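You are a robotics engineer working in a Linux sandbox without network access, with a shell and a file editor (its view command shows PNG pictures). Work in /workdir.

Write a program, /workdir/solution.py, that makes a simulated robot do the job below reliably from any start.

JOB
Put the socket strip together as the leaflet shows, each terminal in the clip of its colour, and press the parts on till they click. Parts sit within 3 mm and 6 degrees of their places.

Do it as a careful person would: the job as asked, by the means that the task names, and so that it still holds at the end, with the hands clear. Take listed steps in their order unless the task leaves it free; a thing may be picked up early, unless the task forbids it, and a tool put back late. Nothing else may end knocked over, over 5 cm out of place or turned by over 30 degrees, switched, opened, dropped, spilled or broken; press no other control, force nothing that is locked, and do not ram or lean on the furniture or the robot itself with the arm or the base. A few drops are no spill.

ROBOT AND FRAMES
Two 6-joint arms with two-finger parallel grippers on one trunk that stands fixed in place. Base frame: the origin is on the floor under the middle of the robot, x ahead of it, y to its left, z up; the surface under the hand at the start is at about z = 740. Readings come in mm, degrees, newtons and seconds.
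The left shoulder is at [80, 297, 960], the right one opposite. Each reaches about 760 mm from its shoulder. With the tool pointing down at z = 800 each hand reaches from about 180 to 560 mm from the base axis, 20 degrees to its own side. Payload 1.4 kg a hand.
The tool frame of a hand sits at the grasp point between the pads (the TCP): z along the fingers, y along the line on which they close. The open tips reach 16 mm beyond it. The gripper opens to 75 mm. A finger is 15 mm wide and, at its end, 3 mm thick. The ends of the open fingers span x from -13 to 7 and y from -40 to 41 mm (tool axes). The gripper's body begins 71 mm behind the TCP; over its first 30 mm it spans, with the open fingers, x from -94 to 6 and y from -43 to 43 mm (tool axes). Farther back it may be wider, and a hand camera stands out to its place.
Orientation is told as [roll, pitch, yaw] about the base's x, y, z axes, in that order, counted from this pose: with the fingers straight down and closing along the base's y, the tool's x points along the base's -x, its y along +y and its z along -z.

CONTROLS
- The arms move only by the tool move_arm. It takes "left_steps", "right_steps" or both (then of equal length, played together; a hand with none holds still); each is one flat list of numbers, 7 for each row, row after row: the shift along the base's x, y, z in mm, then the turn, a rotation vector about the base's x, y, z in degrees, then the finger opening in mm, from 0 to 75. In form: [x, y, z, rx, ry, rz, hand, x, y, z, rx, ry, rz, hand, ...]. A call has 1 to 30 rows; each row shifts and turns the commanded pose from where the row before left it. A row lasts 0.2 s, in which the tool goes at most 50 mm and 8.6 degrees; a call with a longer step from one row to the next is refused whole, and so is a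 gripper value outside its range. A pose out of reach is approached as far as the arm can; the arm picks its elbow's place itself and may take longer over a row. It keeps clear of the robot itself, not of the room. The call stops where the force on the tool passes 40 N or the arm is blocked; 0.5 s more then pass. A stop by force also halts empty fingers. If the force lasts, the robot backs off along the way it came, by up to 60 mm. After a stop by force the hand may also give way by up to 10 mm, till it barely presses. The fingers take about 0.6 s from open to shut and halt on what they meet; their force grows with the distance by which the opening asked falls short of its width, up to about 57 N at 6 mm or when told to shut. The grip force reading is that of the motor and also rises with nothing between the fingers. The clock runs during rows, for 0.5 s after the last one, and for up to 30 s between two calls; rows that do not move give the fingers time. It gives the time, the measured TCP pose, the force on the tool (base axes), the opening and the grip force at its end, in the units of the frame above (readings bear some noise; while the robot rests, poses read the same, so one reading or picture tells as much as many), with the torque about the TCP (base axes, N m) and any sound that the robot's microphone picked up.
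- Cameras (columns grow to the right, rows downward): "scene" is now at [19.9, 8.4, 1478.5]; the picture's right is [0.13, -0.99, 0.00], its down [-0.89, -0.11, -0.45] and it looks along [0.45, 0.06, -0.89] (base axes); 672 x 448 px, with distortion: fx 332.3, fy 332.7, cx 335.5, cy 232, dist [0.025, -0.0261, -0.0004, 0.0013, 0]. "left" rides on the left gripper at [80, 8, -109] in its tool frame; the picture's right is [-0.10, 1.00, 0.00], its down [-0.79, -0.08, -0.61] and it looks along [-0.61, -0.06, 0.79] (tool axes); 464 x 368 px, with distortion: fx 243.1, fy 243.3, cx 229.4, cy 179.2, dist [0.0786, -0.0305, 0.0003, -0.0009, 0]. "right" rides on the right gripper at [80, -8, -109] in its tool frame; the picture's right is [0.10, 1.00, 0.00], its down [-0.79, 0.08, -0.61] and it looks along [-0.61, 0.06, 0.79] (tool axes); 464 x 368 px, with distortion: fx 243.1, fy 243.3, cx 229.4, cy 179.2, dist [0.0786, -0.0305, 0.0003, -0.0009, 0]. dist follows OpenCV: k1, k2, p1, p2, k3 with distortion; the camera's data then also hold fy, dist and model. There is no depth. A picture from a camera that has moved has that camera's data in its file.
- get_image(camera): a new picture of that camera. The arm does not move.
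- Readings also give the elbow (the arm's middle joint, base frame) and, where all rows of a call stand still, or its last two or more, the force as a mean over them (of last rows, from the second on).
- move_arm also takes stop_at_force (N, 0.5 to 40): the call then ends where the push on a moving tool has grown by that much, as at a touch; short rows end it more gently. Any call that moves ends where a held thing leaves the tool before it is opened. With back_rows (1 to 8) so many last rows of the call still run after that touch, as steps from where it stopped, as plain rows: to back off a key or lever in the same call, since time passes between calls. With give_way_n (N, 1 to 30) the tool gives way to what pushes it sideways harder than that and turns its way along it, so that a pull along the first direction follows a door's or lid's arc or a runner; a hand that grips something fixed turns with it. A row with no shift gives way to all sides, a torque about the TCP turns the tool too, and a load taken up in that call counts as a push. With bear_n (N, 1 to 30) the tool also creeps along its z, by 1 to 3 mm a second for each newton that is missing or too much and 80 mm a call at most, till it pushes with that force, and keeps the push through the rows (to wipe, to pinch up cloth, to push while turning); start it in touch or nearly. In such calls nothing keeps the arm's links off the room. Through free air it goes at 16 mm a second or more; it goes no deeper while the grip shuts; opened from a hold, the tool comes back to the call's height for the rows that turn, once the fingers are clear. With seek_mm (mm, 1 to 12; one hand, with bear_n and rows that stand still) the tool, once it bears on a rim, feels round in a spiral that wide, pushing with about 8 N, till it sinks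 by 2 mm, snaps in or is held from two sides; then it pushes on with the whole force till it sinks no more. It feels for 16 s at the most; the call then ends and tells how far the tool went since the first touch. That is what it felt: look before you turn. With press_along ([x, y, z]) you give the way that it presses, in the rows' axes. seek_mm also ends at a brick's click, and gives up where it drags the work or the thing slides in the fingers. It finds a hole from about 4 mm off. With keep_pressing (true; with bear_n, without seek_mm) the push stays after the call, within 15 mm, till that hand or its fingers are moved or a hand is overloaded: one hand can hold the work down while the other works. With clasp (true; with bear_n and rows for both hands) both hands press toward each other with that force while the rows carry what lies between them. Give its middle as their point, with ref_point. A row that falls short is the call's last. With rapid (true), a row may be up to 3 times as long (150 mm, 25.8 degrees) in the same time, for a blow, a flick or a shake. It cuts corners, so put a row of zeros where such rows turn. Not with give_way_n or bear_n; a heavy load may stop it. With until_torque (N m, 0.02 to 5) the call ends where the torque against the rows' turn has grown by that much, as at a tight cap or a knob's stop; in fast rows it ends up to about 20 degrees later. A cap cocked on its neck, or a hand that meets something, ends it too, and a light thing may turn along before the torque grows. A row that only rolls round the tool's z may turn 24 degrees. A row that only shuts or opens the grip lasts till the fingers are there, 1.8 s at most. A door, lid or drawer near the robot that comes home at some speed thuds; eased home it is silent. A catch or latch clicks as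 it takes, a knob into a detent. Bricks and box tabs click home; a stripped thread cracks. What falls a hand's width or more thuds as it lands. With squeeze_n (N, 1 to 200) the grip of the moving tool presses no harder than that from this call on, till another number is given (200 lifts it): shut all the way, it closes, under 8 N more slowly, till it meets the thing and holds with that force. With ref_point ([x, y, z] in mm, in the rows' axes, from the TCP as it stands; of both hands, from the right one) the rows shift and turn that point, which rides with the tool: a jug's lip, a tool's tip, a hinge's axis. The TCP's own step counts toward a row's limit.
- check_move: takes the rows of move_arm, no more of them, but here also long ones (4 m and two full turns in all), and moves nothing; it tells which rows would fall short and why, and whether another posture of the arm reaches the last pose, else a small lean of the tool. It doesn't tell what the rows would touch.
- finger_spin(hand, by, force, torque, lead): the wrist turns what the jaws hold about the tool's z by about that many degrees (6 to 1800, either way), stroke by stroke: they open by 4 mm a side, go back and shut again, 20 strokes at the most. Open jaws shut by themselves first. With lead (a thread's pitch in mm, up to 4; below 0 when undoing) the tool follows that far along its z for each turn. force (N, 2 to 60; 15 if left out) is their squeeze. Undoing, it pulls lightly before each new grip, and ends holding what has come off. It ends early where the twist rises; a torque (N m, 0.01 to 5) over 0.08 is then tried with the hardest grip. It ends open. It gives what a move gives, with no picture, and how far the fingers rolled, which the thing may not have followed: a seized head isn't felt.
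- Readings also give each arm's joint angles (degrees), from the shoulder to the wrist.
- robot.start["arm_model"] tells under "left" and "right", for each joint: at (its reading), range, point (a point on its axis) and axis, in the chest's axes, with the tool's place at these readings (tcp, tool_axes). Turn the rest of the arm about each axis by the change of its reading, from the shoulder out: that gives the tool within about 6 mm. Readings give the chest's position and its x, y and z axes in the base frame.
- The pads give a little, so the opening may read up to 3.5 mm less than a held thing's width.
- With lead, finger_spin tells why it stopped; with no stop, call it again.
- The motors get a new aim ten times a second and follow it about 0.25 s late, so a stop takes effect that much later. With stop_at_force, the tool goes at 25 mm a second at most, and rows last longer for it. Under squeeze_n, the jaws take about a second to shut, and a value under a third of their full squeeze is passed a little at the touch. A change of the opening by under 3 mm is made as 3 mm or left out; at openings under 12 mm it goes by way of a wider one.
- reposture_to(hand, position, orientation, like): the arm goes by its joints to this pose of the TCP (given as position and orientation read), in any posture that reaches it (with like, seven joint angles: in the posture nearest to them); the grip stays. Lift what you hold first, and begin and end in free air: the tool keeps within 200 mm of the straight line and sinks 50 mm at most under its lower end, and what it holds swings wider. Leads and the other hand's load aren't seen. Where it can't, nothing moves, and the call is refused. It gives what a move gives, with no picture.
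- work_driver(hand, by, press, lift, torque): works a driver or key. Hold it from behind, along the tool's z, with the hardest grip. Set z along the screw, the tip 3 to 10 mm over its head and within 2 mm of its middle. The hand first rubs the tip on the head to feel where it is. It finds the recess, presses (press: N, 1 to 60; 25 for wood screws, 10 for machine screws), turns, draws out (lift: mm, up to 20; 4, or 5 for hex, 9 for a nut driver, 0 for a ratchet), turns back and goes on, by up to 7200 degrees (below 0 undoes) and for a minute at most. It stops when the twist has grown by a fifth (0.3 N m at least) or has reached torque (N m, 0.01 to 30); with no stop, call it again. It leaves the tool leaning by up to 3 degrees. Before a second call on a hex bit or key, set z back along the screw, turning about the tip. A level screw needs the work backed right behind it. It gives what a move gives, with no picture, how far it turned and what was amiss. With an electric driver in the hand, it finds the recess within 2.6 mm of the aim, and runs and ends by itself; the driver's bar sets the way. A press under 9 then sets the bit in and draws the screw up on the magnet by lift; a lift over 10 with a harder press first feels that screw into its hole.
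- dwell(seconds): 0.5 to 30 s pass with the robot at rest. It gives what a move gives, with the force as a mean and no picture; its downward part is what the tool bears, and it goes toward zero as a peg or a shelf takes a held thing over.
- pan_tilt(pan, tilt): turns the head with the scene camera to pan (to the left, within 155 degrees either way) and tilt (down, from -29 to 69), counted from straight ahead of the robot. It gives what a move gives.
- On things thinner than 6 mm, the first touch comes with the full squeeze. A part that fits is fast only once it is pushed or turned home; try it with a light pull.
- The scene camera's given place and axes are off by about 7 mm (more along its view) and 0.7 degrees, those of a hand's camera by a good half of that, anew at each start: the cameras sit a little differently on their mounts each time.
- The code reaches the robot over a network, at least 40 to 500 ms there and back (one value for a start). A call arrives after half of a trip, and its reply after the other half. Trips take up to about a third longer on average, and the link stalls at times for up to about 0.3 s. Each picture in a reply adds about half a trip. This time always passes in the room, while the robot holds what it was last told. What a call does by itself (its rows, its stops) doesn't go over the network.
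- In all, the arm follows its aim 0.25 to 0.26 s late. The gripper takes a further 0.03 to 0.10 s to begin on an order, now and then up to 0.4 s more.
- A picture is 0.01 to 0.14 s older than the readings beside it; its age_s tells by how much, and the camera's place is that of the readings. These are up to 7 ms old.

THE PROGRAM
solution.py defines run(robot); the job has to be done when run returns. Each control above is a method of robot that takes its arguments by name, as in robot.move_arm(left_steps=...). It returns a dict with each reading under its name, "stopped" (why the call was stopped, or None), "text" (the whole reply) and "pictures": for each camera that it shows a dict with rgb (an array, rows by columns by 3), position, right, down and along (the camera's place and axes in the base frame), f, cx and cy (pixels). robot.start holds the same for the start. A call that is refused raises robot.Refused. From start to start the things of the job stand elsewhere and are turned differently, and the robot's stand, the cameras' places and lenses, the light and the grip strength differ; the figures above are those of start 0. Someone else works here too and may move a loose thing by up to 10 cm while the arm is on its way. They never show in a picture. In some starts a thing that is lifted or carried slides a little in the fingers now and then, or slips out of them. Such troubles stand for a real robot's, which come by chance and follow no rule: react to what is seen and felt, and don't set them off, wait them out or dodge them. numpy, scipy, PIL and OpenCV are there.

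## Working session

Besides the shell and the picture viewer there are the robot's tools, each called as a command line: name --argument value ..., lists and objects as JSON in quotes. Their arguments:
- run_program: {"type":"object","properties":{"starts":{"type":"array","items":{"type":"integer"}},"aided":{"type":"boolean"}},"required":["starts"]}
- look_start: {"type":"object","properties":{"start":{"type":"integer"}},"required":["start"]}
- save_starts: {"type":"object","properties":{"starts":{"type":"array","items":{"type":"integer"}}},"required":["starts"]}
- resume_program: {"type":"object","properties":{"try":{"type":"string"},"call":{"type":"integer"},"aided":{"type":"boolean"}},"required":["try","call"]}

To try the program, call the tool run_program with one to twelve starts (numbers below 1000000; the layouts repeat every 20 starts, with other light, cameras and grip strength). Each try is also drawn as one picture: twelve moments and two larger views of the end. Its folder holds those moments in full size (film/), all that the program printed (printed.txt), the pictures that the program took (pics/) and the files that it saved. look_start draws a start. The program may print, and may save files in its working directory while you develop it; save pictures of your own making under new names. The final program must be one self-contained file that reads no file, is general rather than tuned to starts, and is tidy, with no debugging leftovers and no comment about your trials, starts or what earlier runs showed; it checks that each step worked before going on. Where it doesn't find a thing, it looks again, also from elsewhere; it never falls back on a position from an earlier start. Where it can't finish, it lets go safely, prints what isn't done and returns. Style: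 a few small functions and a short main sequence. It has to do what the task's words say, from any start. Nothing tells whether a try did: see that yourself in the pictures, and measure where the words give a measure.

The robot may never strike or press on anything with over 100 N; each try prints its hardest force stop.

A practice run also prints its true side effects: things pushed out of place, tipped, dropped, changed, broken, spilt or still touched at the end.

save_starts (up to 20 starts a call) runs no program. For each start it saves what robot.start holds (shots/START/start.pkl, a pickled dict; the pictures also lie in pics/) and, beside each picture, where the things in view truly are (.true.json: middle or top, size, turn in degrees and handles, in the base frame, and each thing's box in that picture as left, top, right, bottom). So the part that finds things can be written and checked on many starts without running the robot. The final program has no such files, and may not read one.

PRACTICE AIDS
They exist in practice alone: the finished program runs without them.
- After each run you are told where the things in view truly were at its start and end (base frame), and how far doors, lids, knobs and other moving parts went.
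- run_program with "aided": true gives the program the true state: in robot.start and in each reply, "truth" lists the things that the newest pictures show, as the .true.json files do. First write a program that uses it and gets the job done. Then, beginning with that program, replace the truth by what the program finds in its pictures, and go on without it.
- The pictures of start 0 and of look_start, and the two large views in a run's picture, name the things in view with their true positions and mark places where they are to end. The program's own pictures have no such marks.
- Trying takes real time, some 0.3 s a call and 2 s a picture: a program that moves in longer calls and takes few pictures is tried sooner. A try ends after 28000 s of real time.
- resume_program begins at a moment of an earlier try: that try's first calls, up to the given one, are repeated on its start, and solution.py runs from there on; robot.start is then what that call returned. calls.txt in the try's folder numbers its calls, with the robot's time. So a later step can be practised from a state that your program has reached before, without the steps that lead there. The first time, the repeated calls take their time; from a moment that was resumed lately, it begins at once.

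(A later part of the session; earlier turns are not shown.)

```bash
cd /workdir && cat src/g_work.py src/h_main.py
```

```text
# ---------------------------------------------------------------- taking, putting and inserting

# How a part is landed in one try after another: the ways that it slides, and how far it is pressed.
LANDINGS = list(zip([(1, 1), (1, 1), (1, -1), (1, 1), (-1, 1)] * 3, [1.5, 0.5, 1, 2] * 4))

# The stages of a landing: shift along and across the strip, height, slant along and across, and rows to get there.
SCOOP = np.array([(-4, -4, 17, 1, 1, 0), (-4, -4, 8, 1, 1, 0), (-4, -4, 0, 1, 1, 3), (5, -4, 0, 1, 1, 5),
                  (2, 5, 0, 1, 1, 5), (3, 5, -2, 0, 0, 11), (0.5, 0.5, -5.5, 0, 0, 3)])
STRADDLE = np.array([(-3, -3, 17, 1, 0, 0), (-3, -3, 9, 1, 0, 0), (-3, -3, 3, 1, 0, 3), (5, -3, 3, 1, 0, 5),
                     (0, -3, 0.5, 0, 1, 10), (0, 6, 0, 0, 1, 5), (0, 5, -3, 0, 0, 8), (0, 0.5, -5.5, 0, 0, 3)])


def grasps(kind, crosswise=False):
    """The tool's poses in a thing's frame, each with the width between the pads.

    A crosswise grasp serves only to move the thing; it takes a frame by a crossbar.
    """
    turn = kind.turn + 90 * crosswise
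    bars = (-27, 27) if crosswise and kind.bar else (0,)
    width = kind.bar if crosswise and kind.bar else kind.shape.size[1 - turn // 90 % 2]
    ways = itertools.product((15, 25, 35) if crosswise else (15, 20, 25), bars, (0, 180))
    for lean, x, half in [(40, -8, 0)] if kind is TOPPLED and not crosswise else ways:
        yield hand_pose(flat(x, 0, kind.hold, turn + half), lean) @ flat(z=-10), width


def stretch(arm, goal):
    """How awkward it is for the arm to work at a pose; infinite where it is too far."""
    joints, reached = arm.solve(at_height(goal, max(goal[2, 3], TRAVEL)), margin=7)
    if not reached or (goal @ arm.mount)[0, 3] < CHEST:
        return np.inf
    return (max(0, 2 * BENT - joints[2]) + abs(angles_of(goal)[1])) / 10


def reaches(arm, kind, place):
    return any(stretch(arm, place @ grasp) < np.inf for grasp, _ in grasps(kind))


def carry(arm, place, clearance):
    """Carries the held thing to above a place, its underside so high over the table."""
    arm.travel(at_height(place, TABLE_TOP + clearance) @ inv(arm.in_hand))


def close_on(arm, thing, width):
    arm.grip(0)
    log('closed', arm.width(), width)
    if not width - 4 < arm.width() < width + 2:
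        arm.grip(width + 8)
        raise Mishap('the grasp missed')
    arm.held = thing


def pick(arm, thing, grasp, width):
    arm.opening = min(width + 24, WIDE)
    arm.travel(at_height(thing.pose @ grasp, TRAVEL))
    sight(arm, thing)
    arm.opening = min(width + 15, WIDE)
    arm.go(raised(thing.pose @ grasp, 24), 12)
    watch(arm, thing, 2, 2)
    for _ in range(6):
        arm.go(thing.pose @ grasp, 6)
        if thing.kind is not TOPPLED:    # seen from so low, it merges with its shadow
            watch(arm, thing, 1.5, 1.5)
        error = step(arm.pose(), thing.pose @ grasp)
        log('grasp err', error)
        if norm(error[:2]) < 2.8 and abs(error[2]) < 1.2:
            break
    close_on(arm, thing, width)
    seen = inv(arm.pose()) @ thing.pose
    arm.in_hand = pose([0, 0, 0, 0, turn_of(seen @ grasp)[1], 0]) @ inv(grasp)
    arm.in_hand[[0, 2], 3] = seen[[0, 2], 3]


def release(arm):
    arm.held = None
    arm.grip(arm.width() + 6)
    arm.go(raised(arm.pose(), 25), 8)


def put(arm, place, clearance):
    """Sets the held thing down."""
    carry(arm, place, clearance)
    arm.go(raised(place, 12) @ inv(arm.in_hand), 12)
    arm.go(raised(place, -2) @ inv(arm.in_hand), 3, touch=True)
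    arm.held.pose, arm.held.askew = place, False
    release(arm)


def miss(arm, strip, seat):
    """How far the held part is from its seat, in the strip's axes."""
    return step(seat, inv(strip.pose) @ arm.pose() @ arm.in_hand)


def land(arm, strip, seat, flips, depth):
    """Brings the held part down aslant, so that one corner dips in, slides it to the walls and rights it."""
    kind = arm.held.kind
    way = np.sign(seat[:2, 3] - apply(inv(strip.pose), arm.pivots[0])[:2]) * flips
    if kind is ROCKER:
        way[0] = -np.sign(seat[0, 3])

    def tool_at(stage):
        tilt = (stage[3:5] * way * kind.tilt)[::-1] * [-1, 1]
        shift = pose([*(stage[:2] * way), kind.lead_in + stage[2] - depth, *tilt, 0])
        return strip.pose @ flat(*seat[:3, 3]) @ shift @ flat(yaw=yaw_of(seat)) @ inv(arm.in_hand)

    stages = STRADDLE if kind is GROMMET else SCOOP
    arm.go(tool_at(stages[0]), 8)
    watch(arm, strip, 4, 1.5, 0.4)
    before = strip.pose  # dev
    arm.go(tool_at(stages[1]), 3)
    log('STAGE', miss(arm, strip, seat)[:5] * [*way, 1, -way[1], way[0]] - [0, 0, kind.lead_in, 0, 0])
    for start, end in zip(stages[1:], stages[2:]):
        arm.follow([tool_at(stage) for stage in np.linspace(start, end, int(end[5]) + 1)[1:]], touch=True)
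        log('STAGE', miss(arm, strip, seat)[:5] * [*way, 1, -way[1], way[0]] - [0, 0, kind.lead_in, 0, 0])
    look(arm, strip, 3, 1.5)
    log('LAND', kind.name, (f'{flips[0] < 0:d}{flips[1] < 0:d}d{depth}', *way.astype(int).tolist(), round(float(norm(step(before, strip.pose)[:2])), 1)), miss(arm, strip, seat), arm.reply[arm.side + '_wrist_force'])
    return miss(arm, strip, seat)[2] < kind.lead_in - 1.8


def press_top(arm, strip, seat):
    """Lets go of a part that is all but home and presses on its top; takes it again unless it clicks."""
    part, holding, width = arm.held, arm.pose(), arm.width()
    release(arm)
    tips = holding @ flat(-6, 0, -15)
    tips[:3, 3] += apply(strip.pose @ seat, [0, 0, part.kind.hold]) - holding[:3, 3]
    arm.opening = width - 7
    arm.go(raised(tips, 16), 5)
    arm.follow([raised(tips, height) for height in range(12, -5, -4)], touch=True)
    arm.press(max(part.kind.push, 20))
    log('TOP', arm.clicked)
    arm.go(raised(holding, 25), 8)
    if not arm.clicked:
        arm.grip(width + 8)
        arm.go(holding, 5)
        close_on(arm, part, width)


def push_home(arm, strip, seat):
    """Pushes the held part down, and tells whether it went home."""
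    kind, start = arm.held.kind, arm.pose()
    arm.follow([raised(start, -z) for z in np.arange(3, max(miss(arm, strip, seat)[2], 1) + 3, 3)], touch=True)
    log('DOWN', miss(arm, strip, seat), arm.reply[arm.side + '_wrist_force'])
    arm.press(kind.push)
    look(arm, strip, 2, 1, 0.5)
    log('HOME', miss(arm, strip, seat))
    nearly = miss(arm, strip, seat)[2] < min(3.5, kind.lead_in - 1.8)
    if nearly and not arm.clicked and kind is not GROMMET:
        press_top(arm, strip, seat)
    return nearly if kind is GROMMET else arm.clicked


def insert(arm, strip, seat, clearance):
    """Puts the held part on its seat; each time it lands on the rim, it is aimed better."""
    kind, arm.clicked = arm.held.kind, False
    carry(arm, strip.pose @ seat, clearance)
    watch(arm, strip, 8, 4, 0.7)
    for flips, depth in LANDINGS:
        if land(arm, strip, seat, flips, depth) and push_home(arm, strip, seat):
            break
        arm.go(raised(arm.pose(), max(kind.lead_in + 9 - miss(arm, strip, seat)[2], 1)), 6, touch=True)
    else:
        raise Mishap('it does not go in')
    if arm.held:
        release(arm)
    arm.go(at_height(arm.pose(), max(TRAVEL, arm.pose()[2, 3])), 15)
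    seated = look(arm, strip, 3, 1.5, 0.5, seated=Thing(kind, flat(*seat[:3, 3])))[1]
    log('SEATED', seated)
    if not arm.clicked and seated < 0.4:
        raise Mishap('it did not stay in its place')


# ---------------------------------------------------------------- the job

class Bench:
    """What the robot knows of the bench, and which arm does what."""

    def __init__(self, robot):
        self.robot, self.arms = robot, [Arm(robot, side) for side in ('left', 'right')]
        self.strip = Thing(HOUSING)
        self.loose = [Thing(kind) for kind in LEAFLET for _ in kind.seats]
        self.view = self.trays = self.gap = None
        self.outdated = True

    def survey(self, pan):
        """Finds the trays, the housing and the loose parts with the scene camera."""
        self.clear()
        self.robot.pan_tilt(pan=pan, tilt=60)
        picture = Picture(self.robot.get_image(camera='scene')['pictures']['scene'])
        view = self.view = TopView(picture, picture.pose, (450, 60), (300, 700))
        trays = view.trays()
        if len(trays) < 2:
            raise Mishap('the trays are not in sight')
        self.trays = trays[0] | trays[1]
        self.gap = span(self.trays) & ~self.trays
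        zones = [(trays[0], TRAY), (trays[1], TRAY), (grown(self.gap | self.trays, 40) & ~self.trays, TABLE)]
        open_cells = view.shown.copy()
        for thing in [self.strip] + self.loose[::-1]:
            first, last = (-180, 180) if thing is self.strip else (-135, -45) if thing.kind is SOCKET else (-180, 0)
            yaws = range(first, last, 6 if thing.shape.size[0] > 100 else 15)
            finds = [view.search(thing.shape, ground, yaws, zone & open_cells)
                     for zone, ground in zones[2 * (thing is self.strip):]]
            likeness, place = max(finds, key=lambda find: find[0])
            log('survey', thing.kind.name, likeness, *([place[:3, 3], yaw_of(place)] if place is not None else []))
            if likeness > 0.45:
                thing.pose = place
                thing.askew &= not self.trays[view.under(thing, 8)].all()
                open_cells &= ~view.under(thing, 12)
            if thing.askew:
                thing.pose = fallen(picture, thing)
                log('fallen', thing.pose[:3, 3], yaw_of(thing.pose), turn_of(inv(flat(yaw=yaw_of(thing.pose))) @ thing.pose))
        if self.strip.pose is None:
            raise Mishap('the housing is not in sight')

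    def found(self, kind=None):
        return [part for part in self.loose if part.pose is not None and kind in (None, part.kind)]

    def clearance(self):
        return max(self.strip.shape.size[2], 38) + 22

    def use(self, arm):
        for other in self.arms:
            if other is not arm:
                other.park()
        if not arm.calibrated:
            calibrate(arm, [part for part in self.found() if part.kind.bar] + [self.strip])

    def spots(self, thing):
        """Flat, free places for a thing whose length lies along the base's y."""
        blocked = ~grown(self.trays | self.gap, 5 if thing is self.strip else 28)
        blocked |= grown(self.trays, 6) & grown(~self.trays, 10)
        for other in self.found() + [self.strip]:
            blocked |= self.view.under(other, 4) & (other is not thing)
        free = ~grown(blocked, thing.shape.size[1] / 2 + 22, thing.shape.size[0] / 2 + 12)
        free &= ~self.trays | (thing is not self.strip)
        points = np.where(self.trays[..., None], self.view.points + [0, 0, TRAY_FLOOR - TABLE_TOP], self.view.points)
        return [flat(*point, -90) for point in points[::3, ::3][free[::3, ::3]]]

    def plan(self, kind, start, ends, crosswise=(False,)):
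        """The easiest way for one arm to take a thing from its place to one of the ends, or None."""
        plans = []
        for arm, across in itertools.product(self.arms, crosswise):
            for grasp, width in grasps(kind, across):
                taking = stretch(arm, start @ grasp) + across
                if taking < np.inf and width < WIDE - 8:
                    plans += [(taking + stretch(arm, end @ grasp) + abs(turn_of(end @ inv(start))[2]) // 120 * 3,
                               arm, grasp, width, end) for end in ends]
        return min((plan for plan in plans if plan[0] < np.inf), key=lambda plan: plan[0], default=None)

    def insertion(self, kind, start, seat):
        return self.plan(kind, start, [self.strip.pose @ seat @ flat(yaw=half) for half in (0, 180)])

    def move(self, thing, spots, suits=lambda spot: True, crosswise=None):
        """Moves a thing to the first of the spots that suits and is in reach, and tells whether it did."""
        for spot in spots[:300:3]:
            ends = [spot] if thing.kind in (HOUSING, TOPPLED) else [spot, spot @ flat(yaw=180)]
            plan = suits(spot) and self.plan(thing.kind, thing.pose, ends, crosswise or {True, thing.askew})
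            if plan:
                _, arm, grasp, width, end = plan
                log('=== move', thing.kind.name, arm.side, plan[0], thing.pose[:2, 3], end[:2, 3], angles_of(thing.pose @ grasp))
                self.use(arm)
                pick(arm, thing, grasp, width)
                put(arm, end, self.clearance())
                return True
        return False

    def farthest(self, place, arms):
        return max(norm(place[:2, 3] - arm.pivots[0, :2]) for arm in arms)

    def handy(self, place):
        """Whether the housing could still be taken if the work pushed it a little away from this place."""
        return any(reaches(arm, HOUSING, flat(30) @ place) for arm in self.arms)

    def bring_housing(self):
        """Moves the housing nearer where that lets the arms put on the parts of their own trays."""
        def served(place):
            kinds = {part.kind for part in self.loose}
            left, right = ({kind for kind in kinds if all(reaches(arm, kind, place @ seat) for seat in kind.seats)}
                           for arm in self.arms)
            direct = sum(part.kind in (left if part.pose[1, 3] > place[1, 3] else right) for part in self.found())
            return 20 * (left | right == kinds) + 20 * self.handy(place) + direct

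        now = served(self.strip.pose)
        half = flat(yaw=180 * (yaw_of(self.strip.pose) > 0))
        spots = [spot @ half for spot in self.spots(self.strip) if spot[0, 3] > CHEST + 130]
        spots.sort(key=lambda spot: self.farthest(spot, self.arms))
        log('served', now, served(spots[0]) if spots else None)
        self.move(self.strip, spots[:4], lambda spot: served(spot) > now)

    def relay(self, part, seat):
        """Moves a part to where the arm that reaches its seat can take it, or else nearer to that arm."""
        giver, other = sorted(self.arms, key=lambda arm: self.farthest(part.pose, [arm]))
        taker = next((arm for arm in (giver, other) if reaches(arm, part.kind, self.strip.pose @ seat)), None)
        if taker is None:
            raise Mishap('no arm reaches its place')
        spots = sorted(self.spots(part), key=lambda spot: max(self.farthest(spot, [giver, taker]), 380)
                       + 0.1 * norm(step(spot, part.pose)[:2]))
        if not self.move(part, spots, lambda spot: self.insertion(part.kind, spot, seat)):
            self.move(part, spots, lambda spot: self.farthest(spot, [taker]) < self.farthest(part.pose, [taker]) - 15)

    def stand_up(self, part):
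        """Sets a toppled grommet on its foot; where no hand can get behind it, it is first turned round."""
        def roomy(spot):
            return all(norm(step(spot @ flat(90), other.pose)[:2]) > 65 + other.shape.size.max() / 2
                       for other in self.found() + [self.strip] if other.shape.size[2] > 20)

        spots = sorted(self.spots(part), key=lambda spot: norm(step(spot, part.pose)[:2]))
        if not any(reaches(arm, TOPPLED, part.pose) for arm in self.arms):
            self.move(part, [spot @ flat(yaw=120) for spot in spots], crosswise=[True])
        spots = filter(roomy, (spot @ flat(yaw=turn) for spot in spots for turn in (210, 30)))
        if self.move(part, [spot @ STANDING for spot in spots], crosswise=[False]):
            part.become(GROMMET, part.pose @ inv(STANDING))

    def fit(self, kind, seat):
        """Puts a part of a kind on its seat."""
        def plans():
            return [(plan, part) for part in self.found(kind) if (plan := self.insertion(kind, part.pose, seat))]

        for part in self.found(TOPPLED):
            self.stand_up(part)
        if not self.found(kind):
            raise Mishap('it is not in sight')
        if self.found(kind)[0].askew:
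            self.relay(self.found(kind)[0], seat)
        if not (plans() and self.handy(self.strip.pose)):
            self.bring_housing()
        for _ in range(3):
            if not plans():
                self.relay(min(self.found(kind), key=lambda part: norm(step(part.pose, self.strip.pose)[:2])), seat)
        if not plans():
            raise Mishap('no arm can bring it to its place')
        (cost, arm, grasp, width, end), part = min(plans(), key=lambda item: item[0][0])
        log('=== fit', kind.name, arm.side, cost, angles_of(part.pose @ grasp), angles_of(end @ grasp))
        seat = inv(self.strip.pose) @ end
        self.use(arm)
        pick(arm, part, grasp, width)
        insert(arm, self.strip, seat, self.clearance())
        self.loose.remove(part)
        self.strip.add(kind, seat)

    def clear(self):
        """Puts back what a hand still holds, and takes both hands away."""
        for arm in self.arms:
            if arm.held:
                put(arm, arm.held.pose, self.clearance())
            arm.park()

    def attempt(self, name, action, *arguments):
        """Does a step, and after a mishap looks at the bench anew and does it again."""
        for pan in (5, 5, 5, 20, -10) * 2:
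            try:
                if self.outdated:
                    self.survey(pan)
                self.outdated = False
                action(*arguments)
                return True
            except (Mishap, self.robot.Refused) as mishap:
                self.outdated = not isinstance(mishap, Turned)
                print(f'{name}: {mishap}')
                log('MISHAP', name, mishap)
        return False


def run(robot):
    bench = Bench(robot)
    steps = [('housing', bench.bring_housing)]
    steps += [(kind.name, bench.fit, kind, seat) for kind in LEAFLET for seat in kind.seats]
    while steps and bench.attempt(*steps[0]):
        steps.pop(0)
    for _ in range(3):
        with suppress(Mishap, robot.Refused):
            bench.clear()
    print('not done: ' + ', '.join(name for name, *_ in steps) if steps else 'the socket strip is together')
```

```bash
cd /workdir && cat src/a_geometry.py src/b_shapes.py src/c_vision.py
```

```text
"""Assembles the socket strip.

Every part is a model of boxes that is fitted to the edges in the pictures. The
fits also correct the arms' readings, so each grasp and each insertion is aimed by sight.
Lengths are in mm, angles in degrees, poses are 4 x 4 matrices.
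"""
import itertools
from contextlib import suppress

import cv2
import numpy as np
from numpy.linalg import inv, norm
from scipy.signal import fftconvolve
from scipy.spatial.transform import Rotation


class Mishap(Exception):
    """A step did not work; the robot looks again and starts that step anew."""


class Turned(Mishap):
    """A part lies at another angle than the plan took for granted."""


# ---------------------------------------------------------------- poses

DOWN = np.diag([-1.0, 1.0, -1.0, 1.0])


def pose(vector):
    """The pose of a shift followed by a rotation vector."""
    T = np.eye(4)
    T[:3, :3] = cv2.Rodrigues(np.radians(np.array(vector[3:], float)))[0]
    T[:3, 3] = vector[:3]
    return T


def flat(x=0, y=0, z=0, yaw=0):
    return pose([x, y, z, 0, 0, yaw])


def raised(T, height):
    return flat(z=height) @ T


def at_height(T, height):
    return raised(T, height - T[2, 3])


def hand_pose(place, lean):
    """The tool at a place, its fingers leaning forward along the place's x."""
    return place @ pose([0, 0, 0, 0, -lean, 0]) @ DOWN


def turn_of(T):
    return Rotation.from_matrix(T[:3, :3]).as_rotvec(degrees=True)


def yaw_of(T):
    return np.degrees(np.arctan2(-T[0, 1], T[1, 1]))


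def wrap(angle, period=360):
    return (angle + period / 2) % period - period / 2


def step(start, end):
    """The shift and the turn, in the base's axes, that lead from one pose to another."""
    return np.r_[end[:3, 3] - start[:3, 3], turn_of(end @ inv(start))]


def apply(T, points):
    return points @ T[:3, :3].T + T[:3, 3]


def unit(vectors):
    return vectors / (norm(vectors, axis=-1, keepdims=True) + 1e-9)


def pose_from_angles(position, angles):
    T = flat(*position)
    T[:3, :3] = Rotation.from_euler('xyz', angles, degrees=True).as_matrix()
    return T @ DOWN


def angles_of(T):
    return Rotation.from_matrix((T @ DOWN)[:3, :3]).as_euler('xyz', degrees=True)


# ---------------------------------------------------------------- the parts' shapes
# A shape's x runs along the strip, and its origin is the middle of its underside.

WHITE, BLACK, GREY, SHADED = (240, 237, 230), (35, 35, 38), (110, 112, 128), (110, 106, 100)
RED, ORANGE = (190, 45, 40), (240, 140, 50)
BROWN, GREEN, BLUE = (130, 75, 45), (75, 135, 50), (60, 95, 175)
TABLE, TRAY, EITHER = (110, 108, 105), (78, 110, 92), (100, 109, 101)
CLIPS = {BROWN: -50, GREEN: 0, BLUE: 50}
TABLE_TOP, TRAY_FLOOR = 740, 744


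class Shape:
    """Coloured boxes, with points along their edges."""

    def __init__(self, boxes):
        self.boxes = np.array(boxes, np.float32).reshape(-1, 3, 3)
        points, along = [], []
        for (low, high, _), axis, u, v in itertools.product(self.boxes, range(3), (0, 1), (0, 1)):
            count = max(1, int(round((high - low)[axis] ** 0.8 / 1.3)))
            for t in (np.arange(count) + 0.5) / count:
                points.append(low + np.roll([t, u, v], axis) * (high - low))
                along.append(np.eye(3)[axis])
        self.points, self.along = np.array(points), np.array(along)
        self.size = self.boxes[:, 1].max(0) - self.boxes[:, 0].min(0)


def box(x, y, length, width, bottom, top, colour):
    return [[(x - length / 2, y - width / 2, bottom), (x + length / 2, y + width / 2, top), colour]]


def pair(x, y, *rest):
    return box(x, y, *rest) + box(-x, -y, *rest)


def housing_boxes():
    boxes = box(0, 0, 184, 53, 0, 3, SHADED) + pair(0, 28, 190, 3, 0, 38, WHITE) + pair(93.5, 0, 3, 18, 0, 16, WHITE)
    boxes += pair(93.5, 17.75, 3, 17.5, 0, 38, WHITE) + pair(93.5, -17.75, 3, 17.5, 0, 38, WHITE)
    for colour, x in CLIPS.items():
        dim = 0.7 * np.array(colour)
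        boxes += box(x, 0, 18.8, 28.8, 0, 3.3, dim)
        for side in (-1, 1):
            boxes += box(x, side * 15.35, 22.6, 1.9, 3, 8.5, dim) + box(x + side * 10.35, 0, 1.9, 28.8, 3, 8.5, dim)
    return boxes


def ladder(window, bottom, top, colour):
    """A frame with three square windows."""
    rail, end = 29.5 - window / 2, 41 - window / 2
    return (pair(0, 29.5 - rail / 2, 190, rail, bottom, top, colour)
            + pair(27, 0, 54 - window, window, bottom, top, colour)
            + pair(95 - end / 2, 0, end, window, bottom, top, colour))


class Kind:
    """A kind of thing: its shape, how it is held and where it goes."""

    def __init__(self, name, boxes, hold, seats=(), height=0, lead_in=0, tilt=(4, 4), push=20, turn=0, bar=0):
        self.name, self.shape = name, Shape(boxes)
        self.hold, self.turn, self.bar = hold, turn, bar    # the pads' height, their turn, a frame's crossbar
        self.seats = [flat(x, 0, height) for x in seats]
        self.lead_in = lead_in        # how far above its seat it lands when it misses
        self.tilt = np.array(tilt)    # its slant along and across the strip as it lands; below 0 if it goes over a peg
        self.push = push              # the most newtons that it is pressed with while it is held


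HOUSING = Kind('housing', housing_boxes(), 28)
TERMINALS = [Kind(name + ' terminal', box(0, 0, 18, 28, 0, 16.3, colour), 14.5, [CLIPS[colour]], 4, 4.5, (7, 4.5))
             for name, colour in (('brown', BROWN), ('green', GREEN), ('blue', BLUE))]
GROMMET = Kind('grommet', box(0, 0, 4, 17.2, 3, 24, BLACK) + pair(4, 0, 4, 26, 1.8, 24, BLACK),
               18, [-93.5, 93.5], 14, 22, (-12, 10), push=10, turn=90)
CARRIER = Kind('carrier', ladder(44, 6, 14, GREY) + pair(0, 24.6, 168, 3, 0, 6, GREY),
               16, [0], 32, 6, (1, 4), push=25, bar=10)
SOCKET = Kind('socket', box(0, 0, 43.2, 43.2, 0, 16, BLACK) + box(0, 0, 48, 48, 16, 30, WHITE), 25, [-54, 54], 30, 16)
SWITCH = Kind('switch', box(0, 0, 43.2, 43.2, 0, 16, BLACK) + box(0, 0, 48, 48, 16, 21, BLACK)
              + pair(12, 0, 8, 20, 21, 27, ORANGE), 23, [0], 30, 16, push=10)
ROCKER = Kind('rocker', box(0, 0, 22.2, 46.5, 0.35, 11.55, RED), 11, [-12, 12], 51, 6, (-9, -5))
COVER = Kind('cover', ladder(49, 0, 12, WHITE), 11, [0], 46, 14.5, (-3, -4), push=25, bar=5)
LEAFLET = TERMINALS + [GROMMET, CARRIER, SOCKET, SWITCH, ROCKER, COVER]

# A grommet that lies on its face, with its foot toward x, and how it is set down so that it rocks upright.
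TOPPLED = Kind('toppled grommet', box(0, 0, 23, 26, 0, 4, BLACK) + box(0, 0, 20, 17.2, 4, 8, BLACK)
               + box(0, 0, 23, 26, 8, 12, BLACK), 11)
STANDING = pose([-6, 0, 11.5, 0, 80, 0])

# What shows how a square part is turned: a socket's holes, and the groove that a grommet has on all sides but its top.
PIN_HOLES = np.array([[(x, y, 17.7) for x in (-10.5, -9.5, -8.5, 8.5, 9.5, 10.5)] for y in (-1, 0, 1)])
GROOVE = np.array([[(-11.5, y, z) for y in range(-6, 7, 2)] for z in (3, 9, 5, 6, 7)])

# The housing as it looks once the carrier shades its inside.
CLOSED = Shape(box(0, 0, 190, 59, 0, 38, WHITE) + pair(93.5, 0, 12, 26, 14, 38, BLACK)
               + ladder(44, 38, 46, GREY) + box(0, 0, 153, 45, 38, 45.5, BLACK))


class Thing:
    def __init__(self, kind, place=None):
        self.become(kind, place)
        self.askew = False    # a frame that was dropped may lie on a rim or on the housing

    def become(self, kind, place):
        self.kind, self.shape, self.pose = kind, kind.shape, place

    def ground(self):
        return EITHER if self.askew else TRAY if self.pose[2, 3] > TABLE_TOP + 2 else TABLE

    def guesses(self, *spread):
        """Poses round the supposed one."""
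        return [self.pose @ pose(x) for x in np.random.default_rng().normal(size=(24, 6)) * spread]

    def add(self, kind, seat):
        boxes = kind.shape.boxes.copy()
        boxes[:, :2] += seat[:3, 3]
        self.shape = CLOSED if kind is CARRIER else Shape(np.vstack([self.shape.boxes, boxes]))


# ---------------------------------------------------------------- fitting shapes to pictures

FITS = 0.48    # the share of a shape's edges that a picture has to show


class Picture:
    def __init__(self, data):
        self.data = data
        self.rgb = data['rgb'].astype(np.float32)
        steps = np.diff(cv2.blur(self.rgb, (1, 5)), axis=1)
        self.grain = 0.5 + 2.5 * np.median(abs(steps.mean(2)))
        self.mask = np.zeros(self.rgb.shape[:2], np.uint8)
        self.pose = flat(*data['position'])
        axes = np.array([data['right'], data['down'], data['along']]).T
        self.pose[:3, :3] = Rotation.from_matrix(axes).as_matrix()

    def project(self, points):
        """The pixels of points that are given in the camera's frame."""
        k1, k2, p1, p2, k3 = self.data['dist']
        depth = np.maximum(points[..., 2], 1)
        x, y = points[..., 0] / depth, points[..., 1] / depth
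        r = np.minimum(x * x + y * y, 2.5)
        gain = 1 + r * (k1 + r * (k2 + r * k3))
        u = x * gain + 2 * p1 * x * y + p2 * (r + 2 * x * x)
        v = y * gain + 2 * p2 * x * y + p1 * (r + 2 * y * y)
        return np.stack([self.data['cx'] + self.data['f'] * u, self.data['cy'] + self.data['fy'] * v], -1)

    def shows(self, pixels):
        column, row = pixels.round().astype(int).T
        height, width = self.mask.shape
        inside = (column > 3) & (column < width - 4) & (row > 3) & (row < height - 4)
        inside[inside] = self.mask[row[inside], column[inside]] == 0
        return inside

    def normals(self, points, along):
        """Which way is across each edge in the picture, and how long a millimetre of it looks."""
        tangent = self.project(points + along) - self.project(points)
        return unit(tangent[:, ::-1] * [-1, 1]), norm(tangent, axis=1)


def sample(image, pixels, how=cv2.INTER_LINEAR):
    return cv2.remap(image, pixels.astype(np.float32), None, how, borderMode=cv2.BORDER_REPLICATE)


def cast(rays, shapes, poses, ground):
    """Depth, colour and face (0 to 2, or 3 for the ground) that rays from the camera meet."""
    depth, colour, face = np.full(len(rays), 9.0), np.tile(ground, (len(rays), 1)) * 1.0, np.full(len(rays), 3)
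    for shape, T in zip(shapes, poses):
        slope = (1 / (rays @ T[:3, :3] + 1e-7)).T.astype(np.float32)
        ends = (shape.boxes[:, :2] - inv(T)[:3, 3].astype(np.float32))[..., None] * slope
        enter, leave = np.minimum(ends[:, 0], ends[:, 1]), np.maximum(ends[:, 0], ends[:, 1]).min(1)
        reach = enter.max(1)
        reach[(reach > leave) | (reach < 0)] = 9
        hit = np.flatnonzero(reach.min(0) < depth)
        nearest = reach.argmin(0)[hit]
        depth[hit], colour[hit] = reach[nearest, hit], shape.boxes[nearest, 2]
        face[hit] = enter[nearest, :, hit].argmax(1)
    return depth, colour, face


def contrast(colours, faces):
    """The change of colour across edges that holds in any light; zero where there is none."""
    least, most = np.array([0.25, 0.25, 0.8, 0.6])[faces], np.array([0.85, 0.85, 1.3, 1.3])[faces]
    level, hue = norm(colours, axis=2), unit(colours)
    brighter = np.maximum(level * least - (level * most)[::-1], 0)
    change = (hue[0] - hue[1]) * (level * (least + most) / 2).mean(0)[:, None]
    change += (brighter[0] - brighter[1])[:, None] * unit(hue.sum(0))
    return unit(change) * (norm(change, axis=1) > 12)[:, None]


def shape_edges(picture, shapes, poses, ground):
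    """The edge points in sight: their numbers, normals, changes of colour and weights."""
    points = np.vstack([apply(T, shape.points) for shape, T in zip(shapes, poses)])
    along = np.vstack([shape.along @ T[:3, :3].T for shape, T in zip(shapes, poses)])
    index = np.flatnonzero(picture.shows(picture.project(points)) & (points[:, 2] > 0.6 * norm(points, axis=1)))
    points, along = points[index], along[index]
    aside = 0.3 * unit(np.cross(points, along))
    depths, colours, faces = map(np.array, zip(*(cast(points + s * aside, shapes, poses, ground) for s in (1, -1))))
    gap = (depths - 1) * norm(points, axis=1)
    real = (colours[0] != colours[1]).any(1) | (faces[0] != faces[1]) | (abs(gap[0] - gap[1]) > 3)
    keep = real & (gap.min(0) > -1.5)
    normal, length = picture.normals(points, along)
    return index[keep], normal[keep], contrast(colours, faces)[keep], np.minimum(length, 1)[keep]


def find_edges(picture, pixels, normal, change, reach):
    """How far along its normal each edge lies from its pixel, and how clear it is."""
    offsets = np.arange(-reach - 1, reach + 1.1, 0.5)
    line = pixels[:, None] + normal[:, None] * offsets[:, None]
    tangent = (normal[:, ::-1] * [1, -1])[:, None]
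    profile = sum(sample(picture.rgb, line + k * tangent, cv2.INTER_CUBIC) for k in range(-2, 3)) / 5
    slope, known = profile[:, 2:] - profile[:, :-2], change.any(1)
    strength = np.where(known[:, None], (slope * change[:, None]).sum(2), norm(slope, axis=2) * (reach <= 2))
    before, at, after, offsets = strength[:, :-2], strength[:, 1:-1], strength[:, 2:], offsets[2:-2]
    merit = at * (at >= before) * (at > after) * np.exp(-(offsets / reach) ** 2)
    best = np.arange(len(merit)), merit.argmax(1)
    fraction = 0.25 * (before - after)[best] / np.minimum((before - 2 * at + after)[best], -1e-3)
    grain = picture.grain * np.where(known, np.hypot(change.sum(1) / 1.8, 0.3), 1)
    clarity = np.clip((at[best] / grain - 0.8) / 4, 0, 1) * (merit[best] > 0) * np.where(known, 1, 0.3)
    return offsets[best[1]] + np.clip(fraction, -0.5, 0.5), clarity


def linearise(picture, points_at, x, index):
    """The pixels of some edge points, and how they move with each unknown."""
    pixels = picture.project(points_at(x)[index])
    moved = [picture.project(points_at(x + 0.01 * e)[index]) for e in np.eye(len(x))]
    return pixels, (np.stack(moved, -1) - pixels[..., None]) / 0.01


def rough_search(picture, points_at, edges_at, cov):
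    """Tries many values of the unknowns, ever closer round the best ones."""
    random, root = np.random.default_rng(0), np.linalg.cholesky(cov)
    best = np.zeros((1, len(cov)))
    for count, spread, width in ((3000, 1, 3), (1000, 0.4, 2.5), (700, 0.2, 2), (700, 0.08, 1.2)):
        index, normal, change, _ = edges_at(best[0])
        use = random.permutation(np.flatnonzero(change.any(1)))[:150]
        if len(use) < 5:
            break
        pixels, slopes = linearise(picture, points_at, best[0], index[use])
        trials = best[np.arange(count) % len(best)] + spread * random.normal(size=(count, len(cov))) @ root.T
        pixels = pixels + np.tensordot(trials - best[0], slopes, (1, 2))
        image = cv2.GaussianBlur(picture.rgb, (0, 0), width / 2.5)
        across = sample(image, pixels + width * normal[use]) - sample(image, pixels - width * normal[use])
        merit = np.tanh(np.einsum('tpc,pc->tp', across, change[use]) / 40).mean(1)
        merit -= 0.002 * (np.linalg.solve(root, trials.T) ** 2).sum(0)
        best = trials[np.argsort(-merit)[:int(12 * spread) + 1]]
    return best[0]


def align(picture, points_at, edges_at, cov, rough=True):
    """Fits unknowns of mean zero and covariance cov, so that points_at(x) lies on the picture's edges.

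    Returns the unknowns, their new covariance, and for each edge point the weight
    with which it was expected and with which it was found.
    """
    x = rough_search(picture, points_at, edges_at, cov) if rough else np.zeros(len(cov))
    prior = information = inv(cov)
    expected, found = np.zeros((2, len(points_at(x))))
    for reach in (5, 3, 2, 1.5):
        index, normal, change, weight = edges_at(x)
        if len(index) < 5:
            return x, cov, expected, found
        pixels, slopes = linearise(picture, points_at, x, index)
        offset, clarity = find_edges(picture, pixels, normal, change, reach)
        slopes, move = np.einsum('pk,pkx->px', normal, slopes), np.zeros(len(x))
        for _ in range(5):
            trust = weight * clarity / (1 + ((offset - slopes @ move) * 3 / reach) ** 2)
            information = prior + slopes.T @ (slopes * trust[:, None])
            move = np.linalg.solve(information, slopes.T @ (trust * offset) - prior @ x)
        x = x + move
    expected[index] = weight * np.where(change.any(1), 1, 0.5)
    found[index] = expected[index] * (clarity > 0.2) * (abs(offset - slopes @ move) < 0.8)
    return x, inv(information), expected, found


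def fit_shapes(picture, shapes, poses_at, cov, ground, rough=True):
    """Fits shapes whose poses in the camera's frame are poses_at(x); also tells how well each fits."""
    def points_at(x):
        return np.vstack([apply(T, shape.points) for shape, T in zip(shapes, poses_at(x))])

    def edges_at(x):
        return shape_edges(picture, shapes, poses_at(x), ground)

    x, cov, expected, found = align(picture, points_at, edges_at, cov, rough)
    starts = np.cumsum([0] + [len(shape.points) for shape in shapes[:-1]])
    return x, cov, np.add.reduceat(found, starts), np.add.reduceat(expected, starts)


# Corners of a finger in the tool's frame, with y counted outward from its pad.
FINGER = np.array([[6.3, 2.5, 14], [7.5, 6.5, -14.2], [7.55, 18.3, -42.9],
                   [6.3, 0, 14], [-7.7, 0, 14], [-37.6, 0.7, -25.1], [7.5, 0, -52], [7.5, 28, -52], [-60, 10, -52]])


def finger_corners(side, opening):
    return (FINGER + [0, opening / 2, 0]) * [1, side, 1]


def mask_gripper(picture, mount, opening):
    picture.mask[270:] = 1
    for side in (-1, 1):
        outline = picture.project(apply(inv(mount), finger_corners(side, opening)))
        cv2.fillConvexPoly(picture.mask, cv2.convexHull(outline.round().astype(np.int32)), 1)
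    picture.mask = cv2.dilate(picture.mask, np.ones((7, 7), np.uint8))


def fit_mount(picture, mount, opening):
    """The camera's true pose in the tool's frame, from the outline of the open fingers."""
    points, along, outward = [], [], []
    for side, (a, b, count, out) in itertools.product((-1, 1), ((0, 1, 10, 1), (1, 2, 16, 1), (3, 4, 6, -1),
                                                                (4, 5, 14, -1), (3, 0, 3, 0))):
        corners = finger_corners(side, opening)
        points += list(np.linspace(corners[a], corners[b], count + 2)[1:-1])
        along += [unit(corners[b] - corners[a])] * count
        outward += [(0, side * out, out == 0)] * count

    def points_at(x, shift=0):
        return apply(inv(mount @ pose(x)), np.array(points) + shift)

    def edges_at(x):
        normal, _ = picture.normals(points_at(x), points_at(x, along) - points_at(x))
        way = np.sign(((picture.project(points_at(x, outward)) - picture.project(points_at(x))) * normal).sum(1))
        return np.arange(len(way)), normal * way[:, None], unit(np.ones((len(way), 3))), np.full(len(way), 4.0)

    x, _, expected, found = align(picture, points_at, edges_at, np.diag([4, 4, 6, 0.3, 0.3, 0.3]) ** 2)
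    return mount @ pose(x), found.sum() / expected.sum()
```

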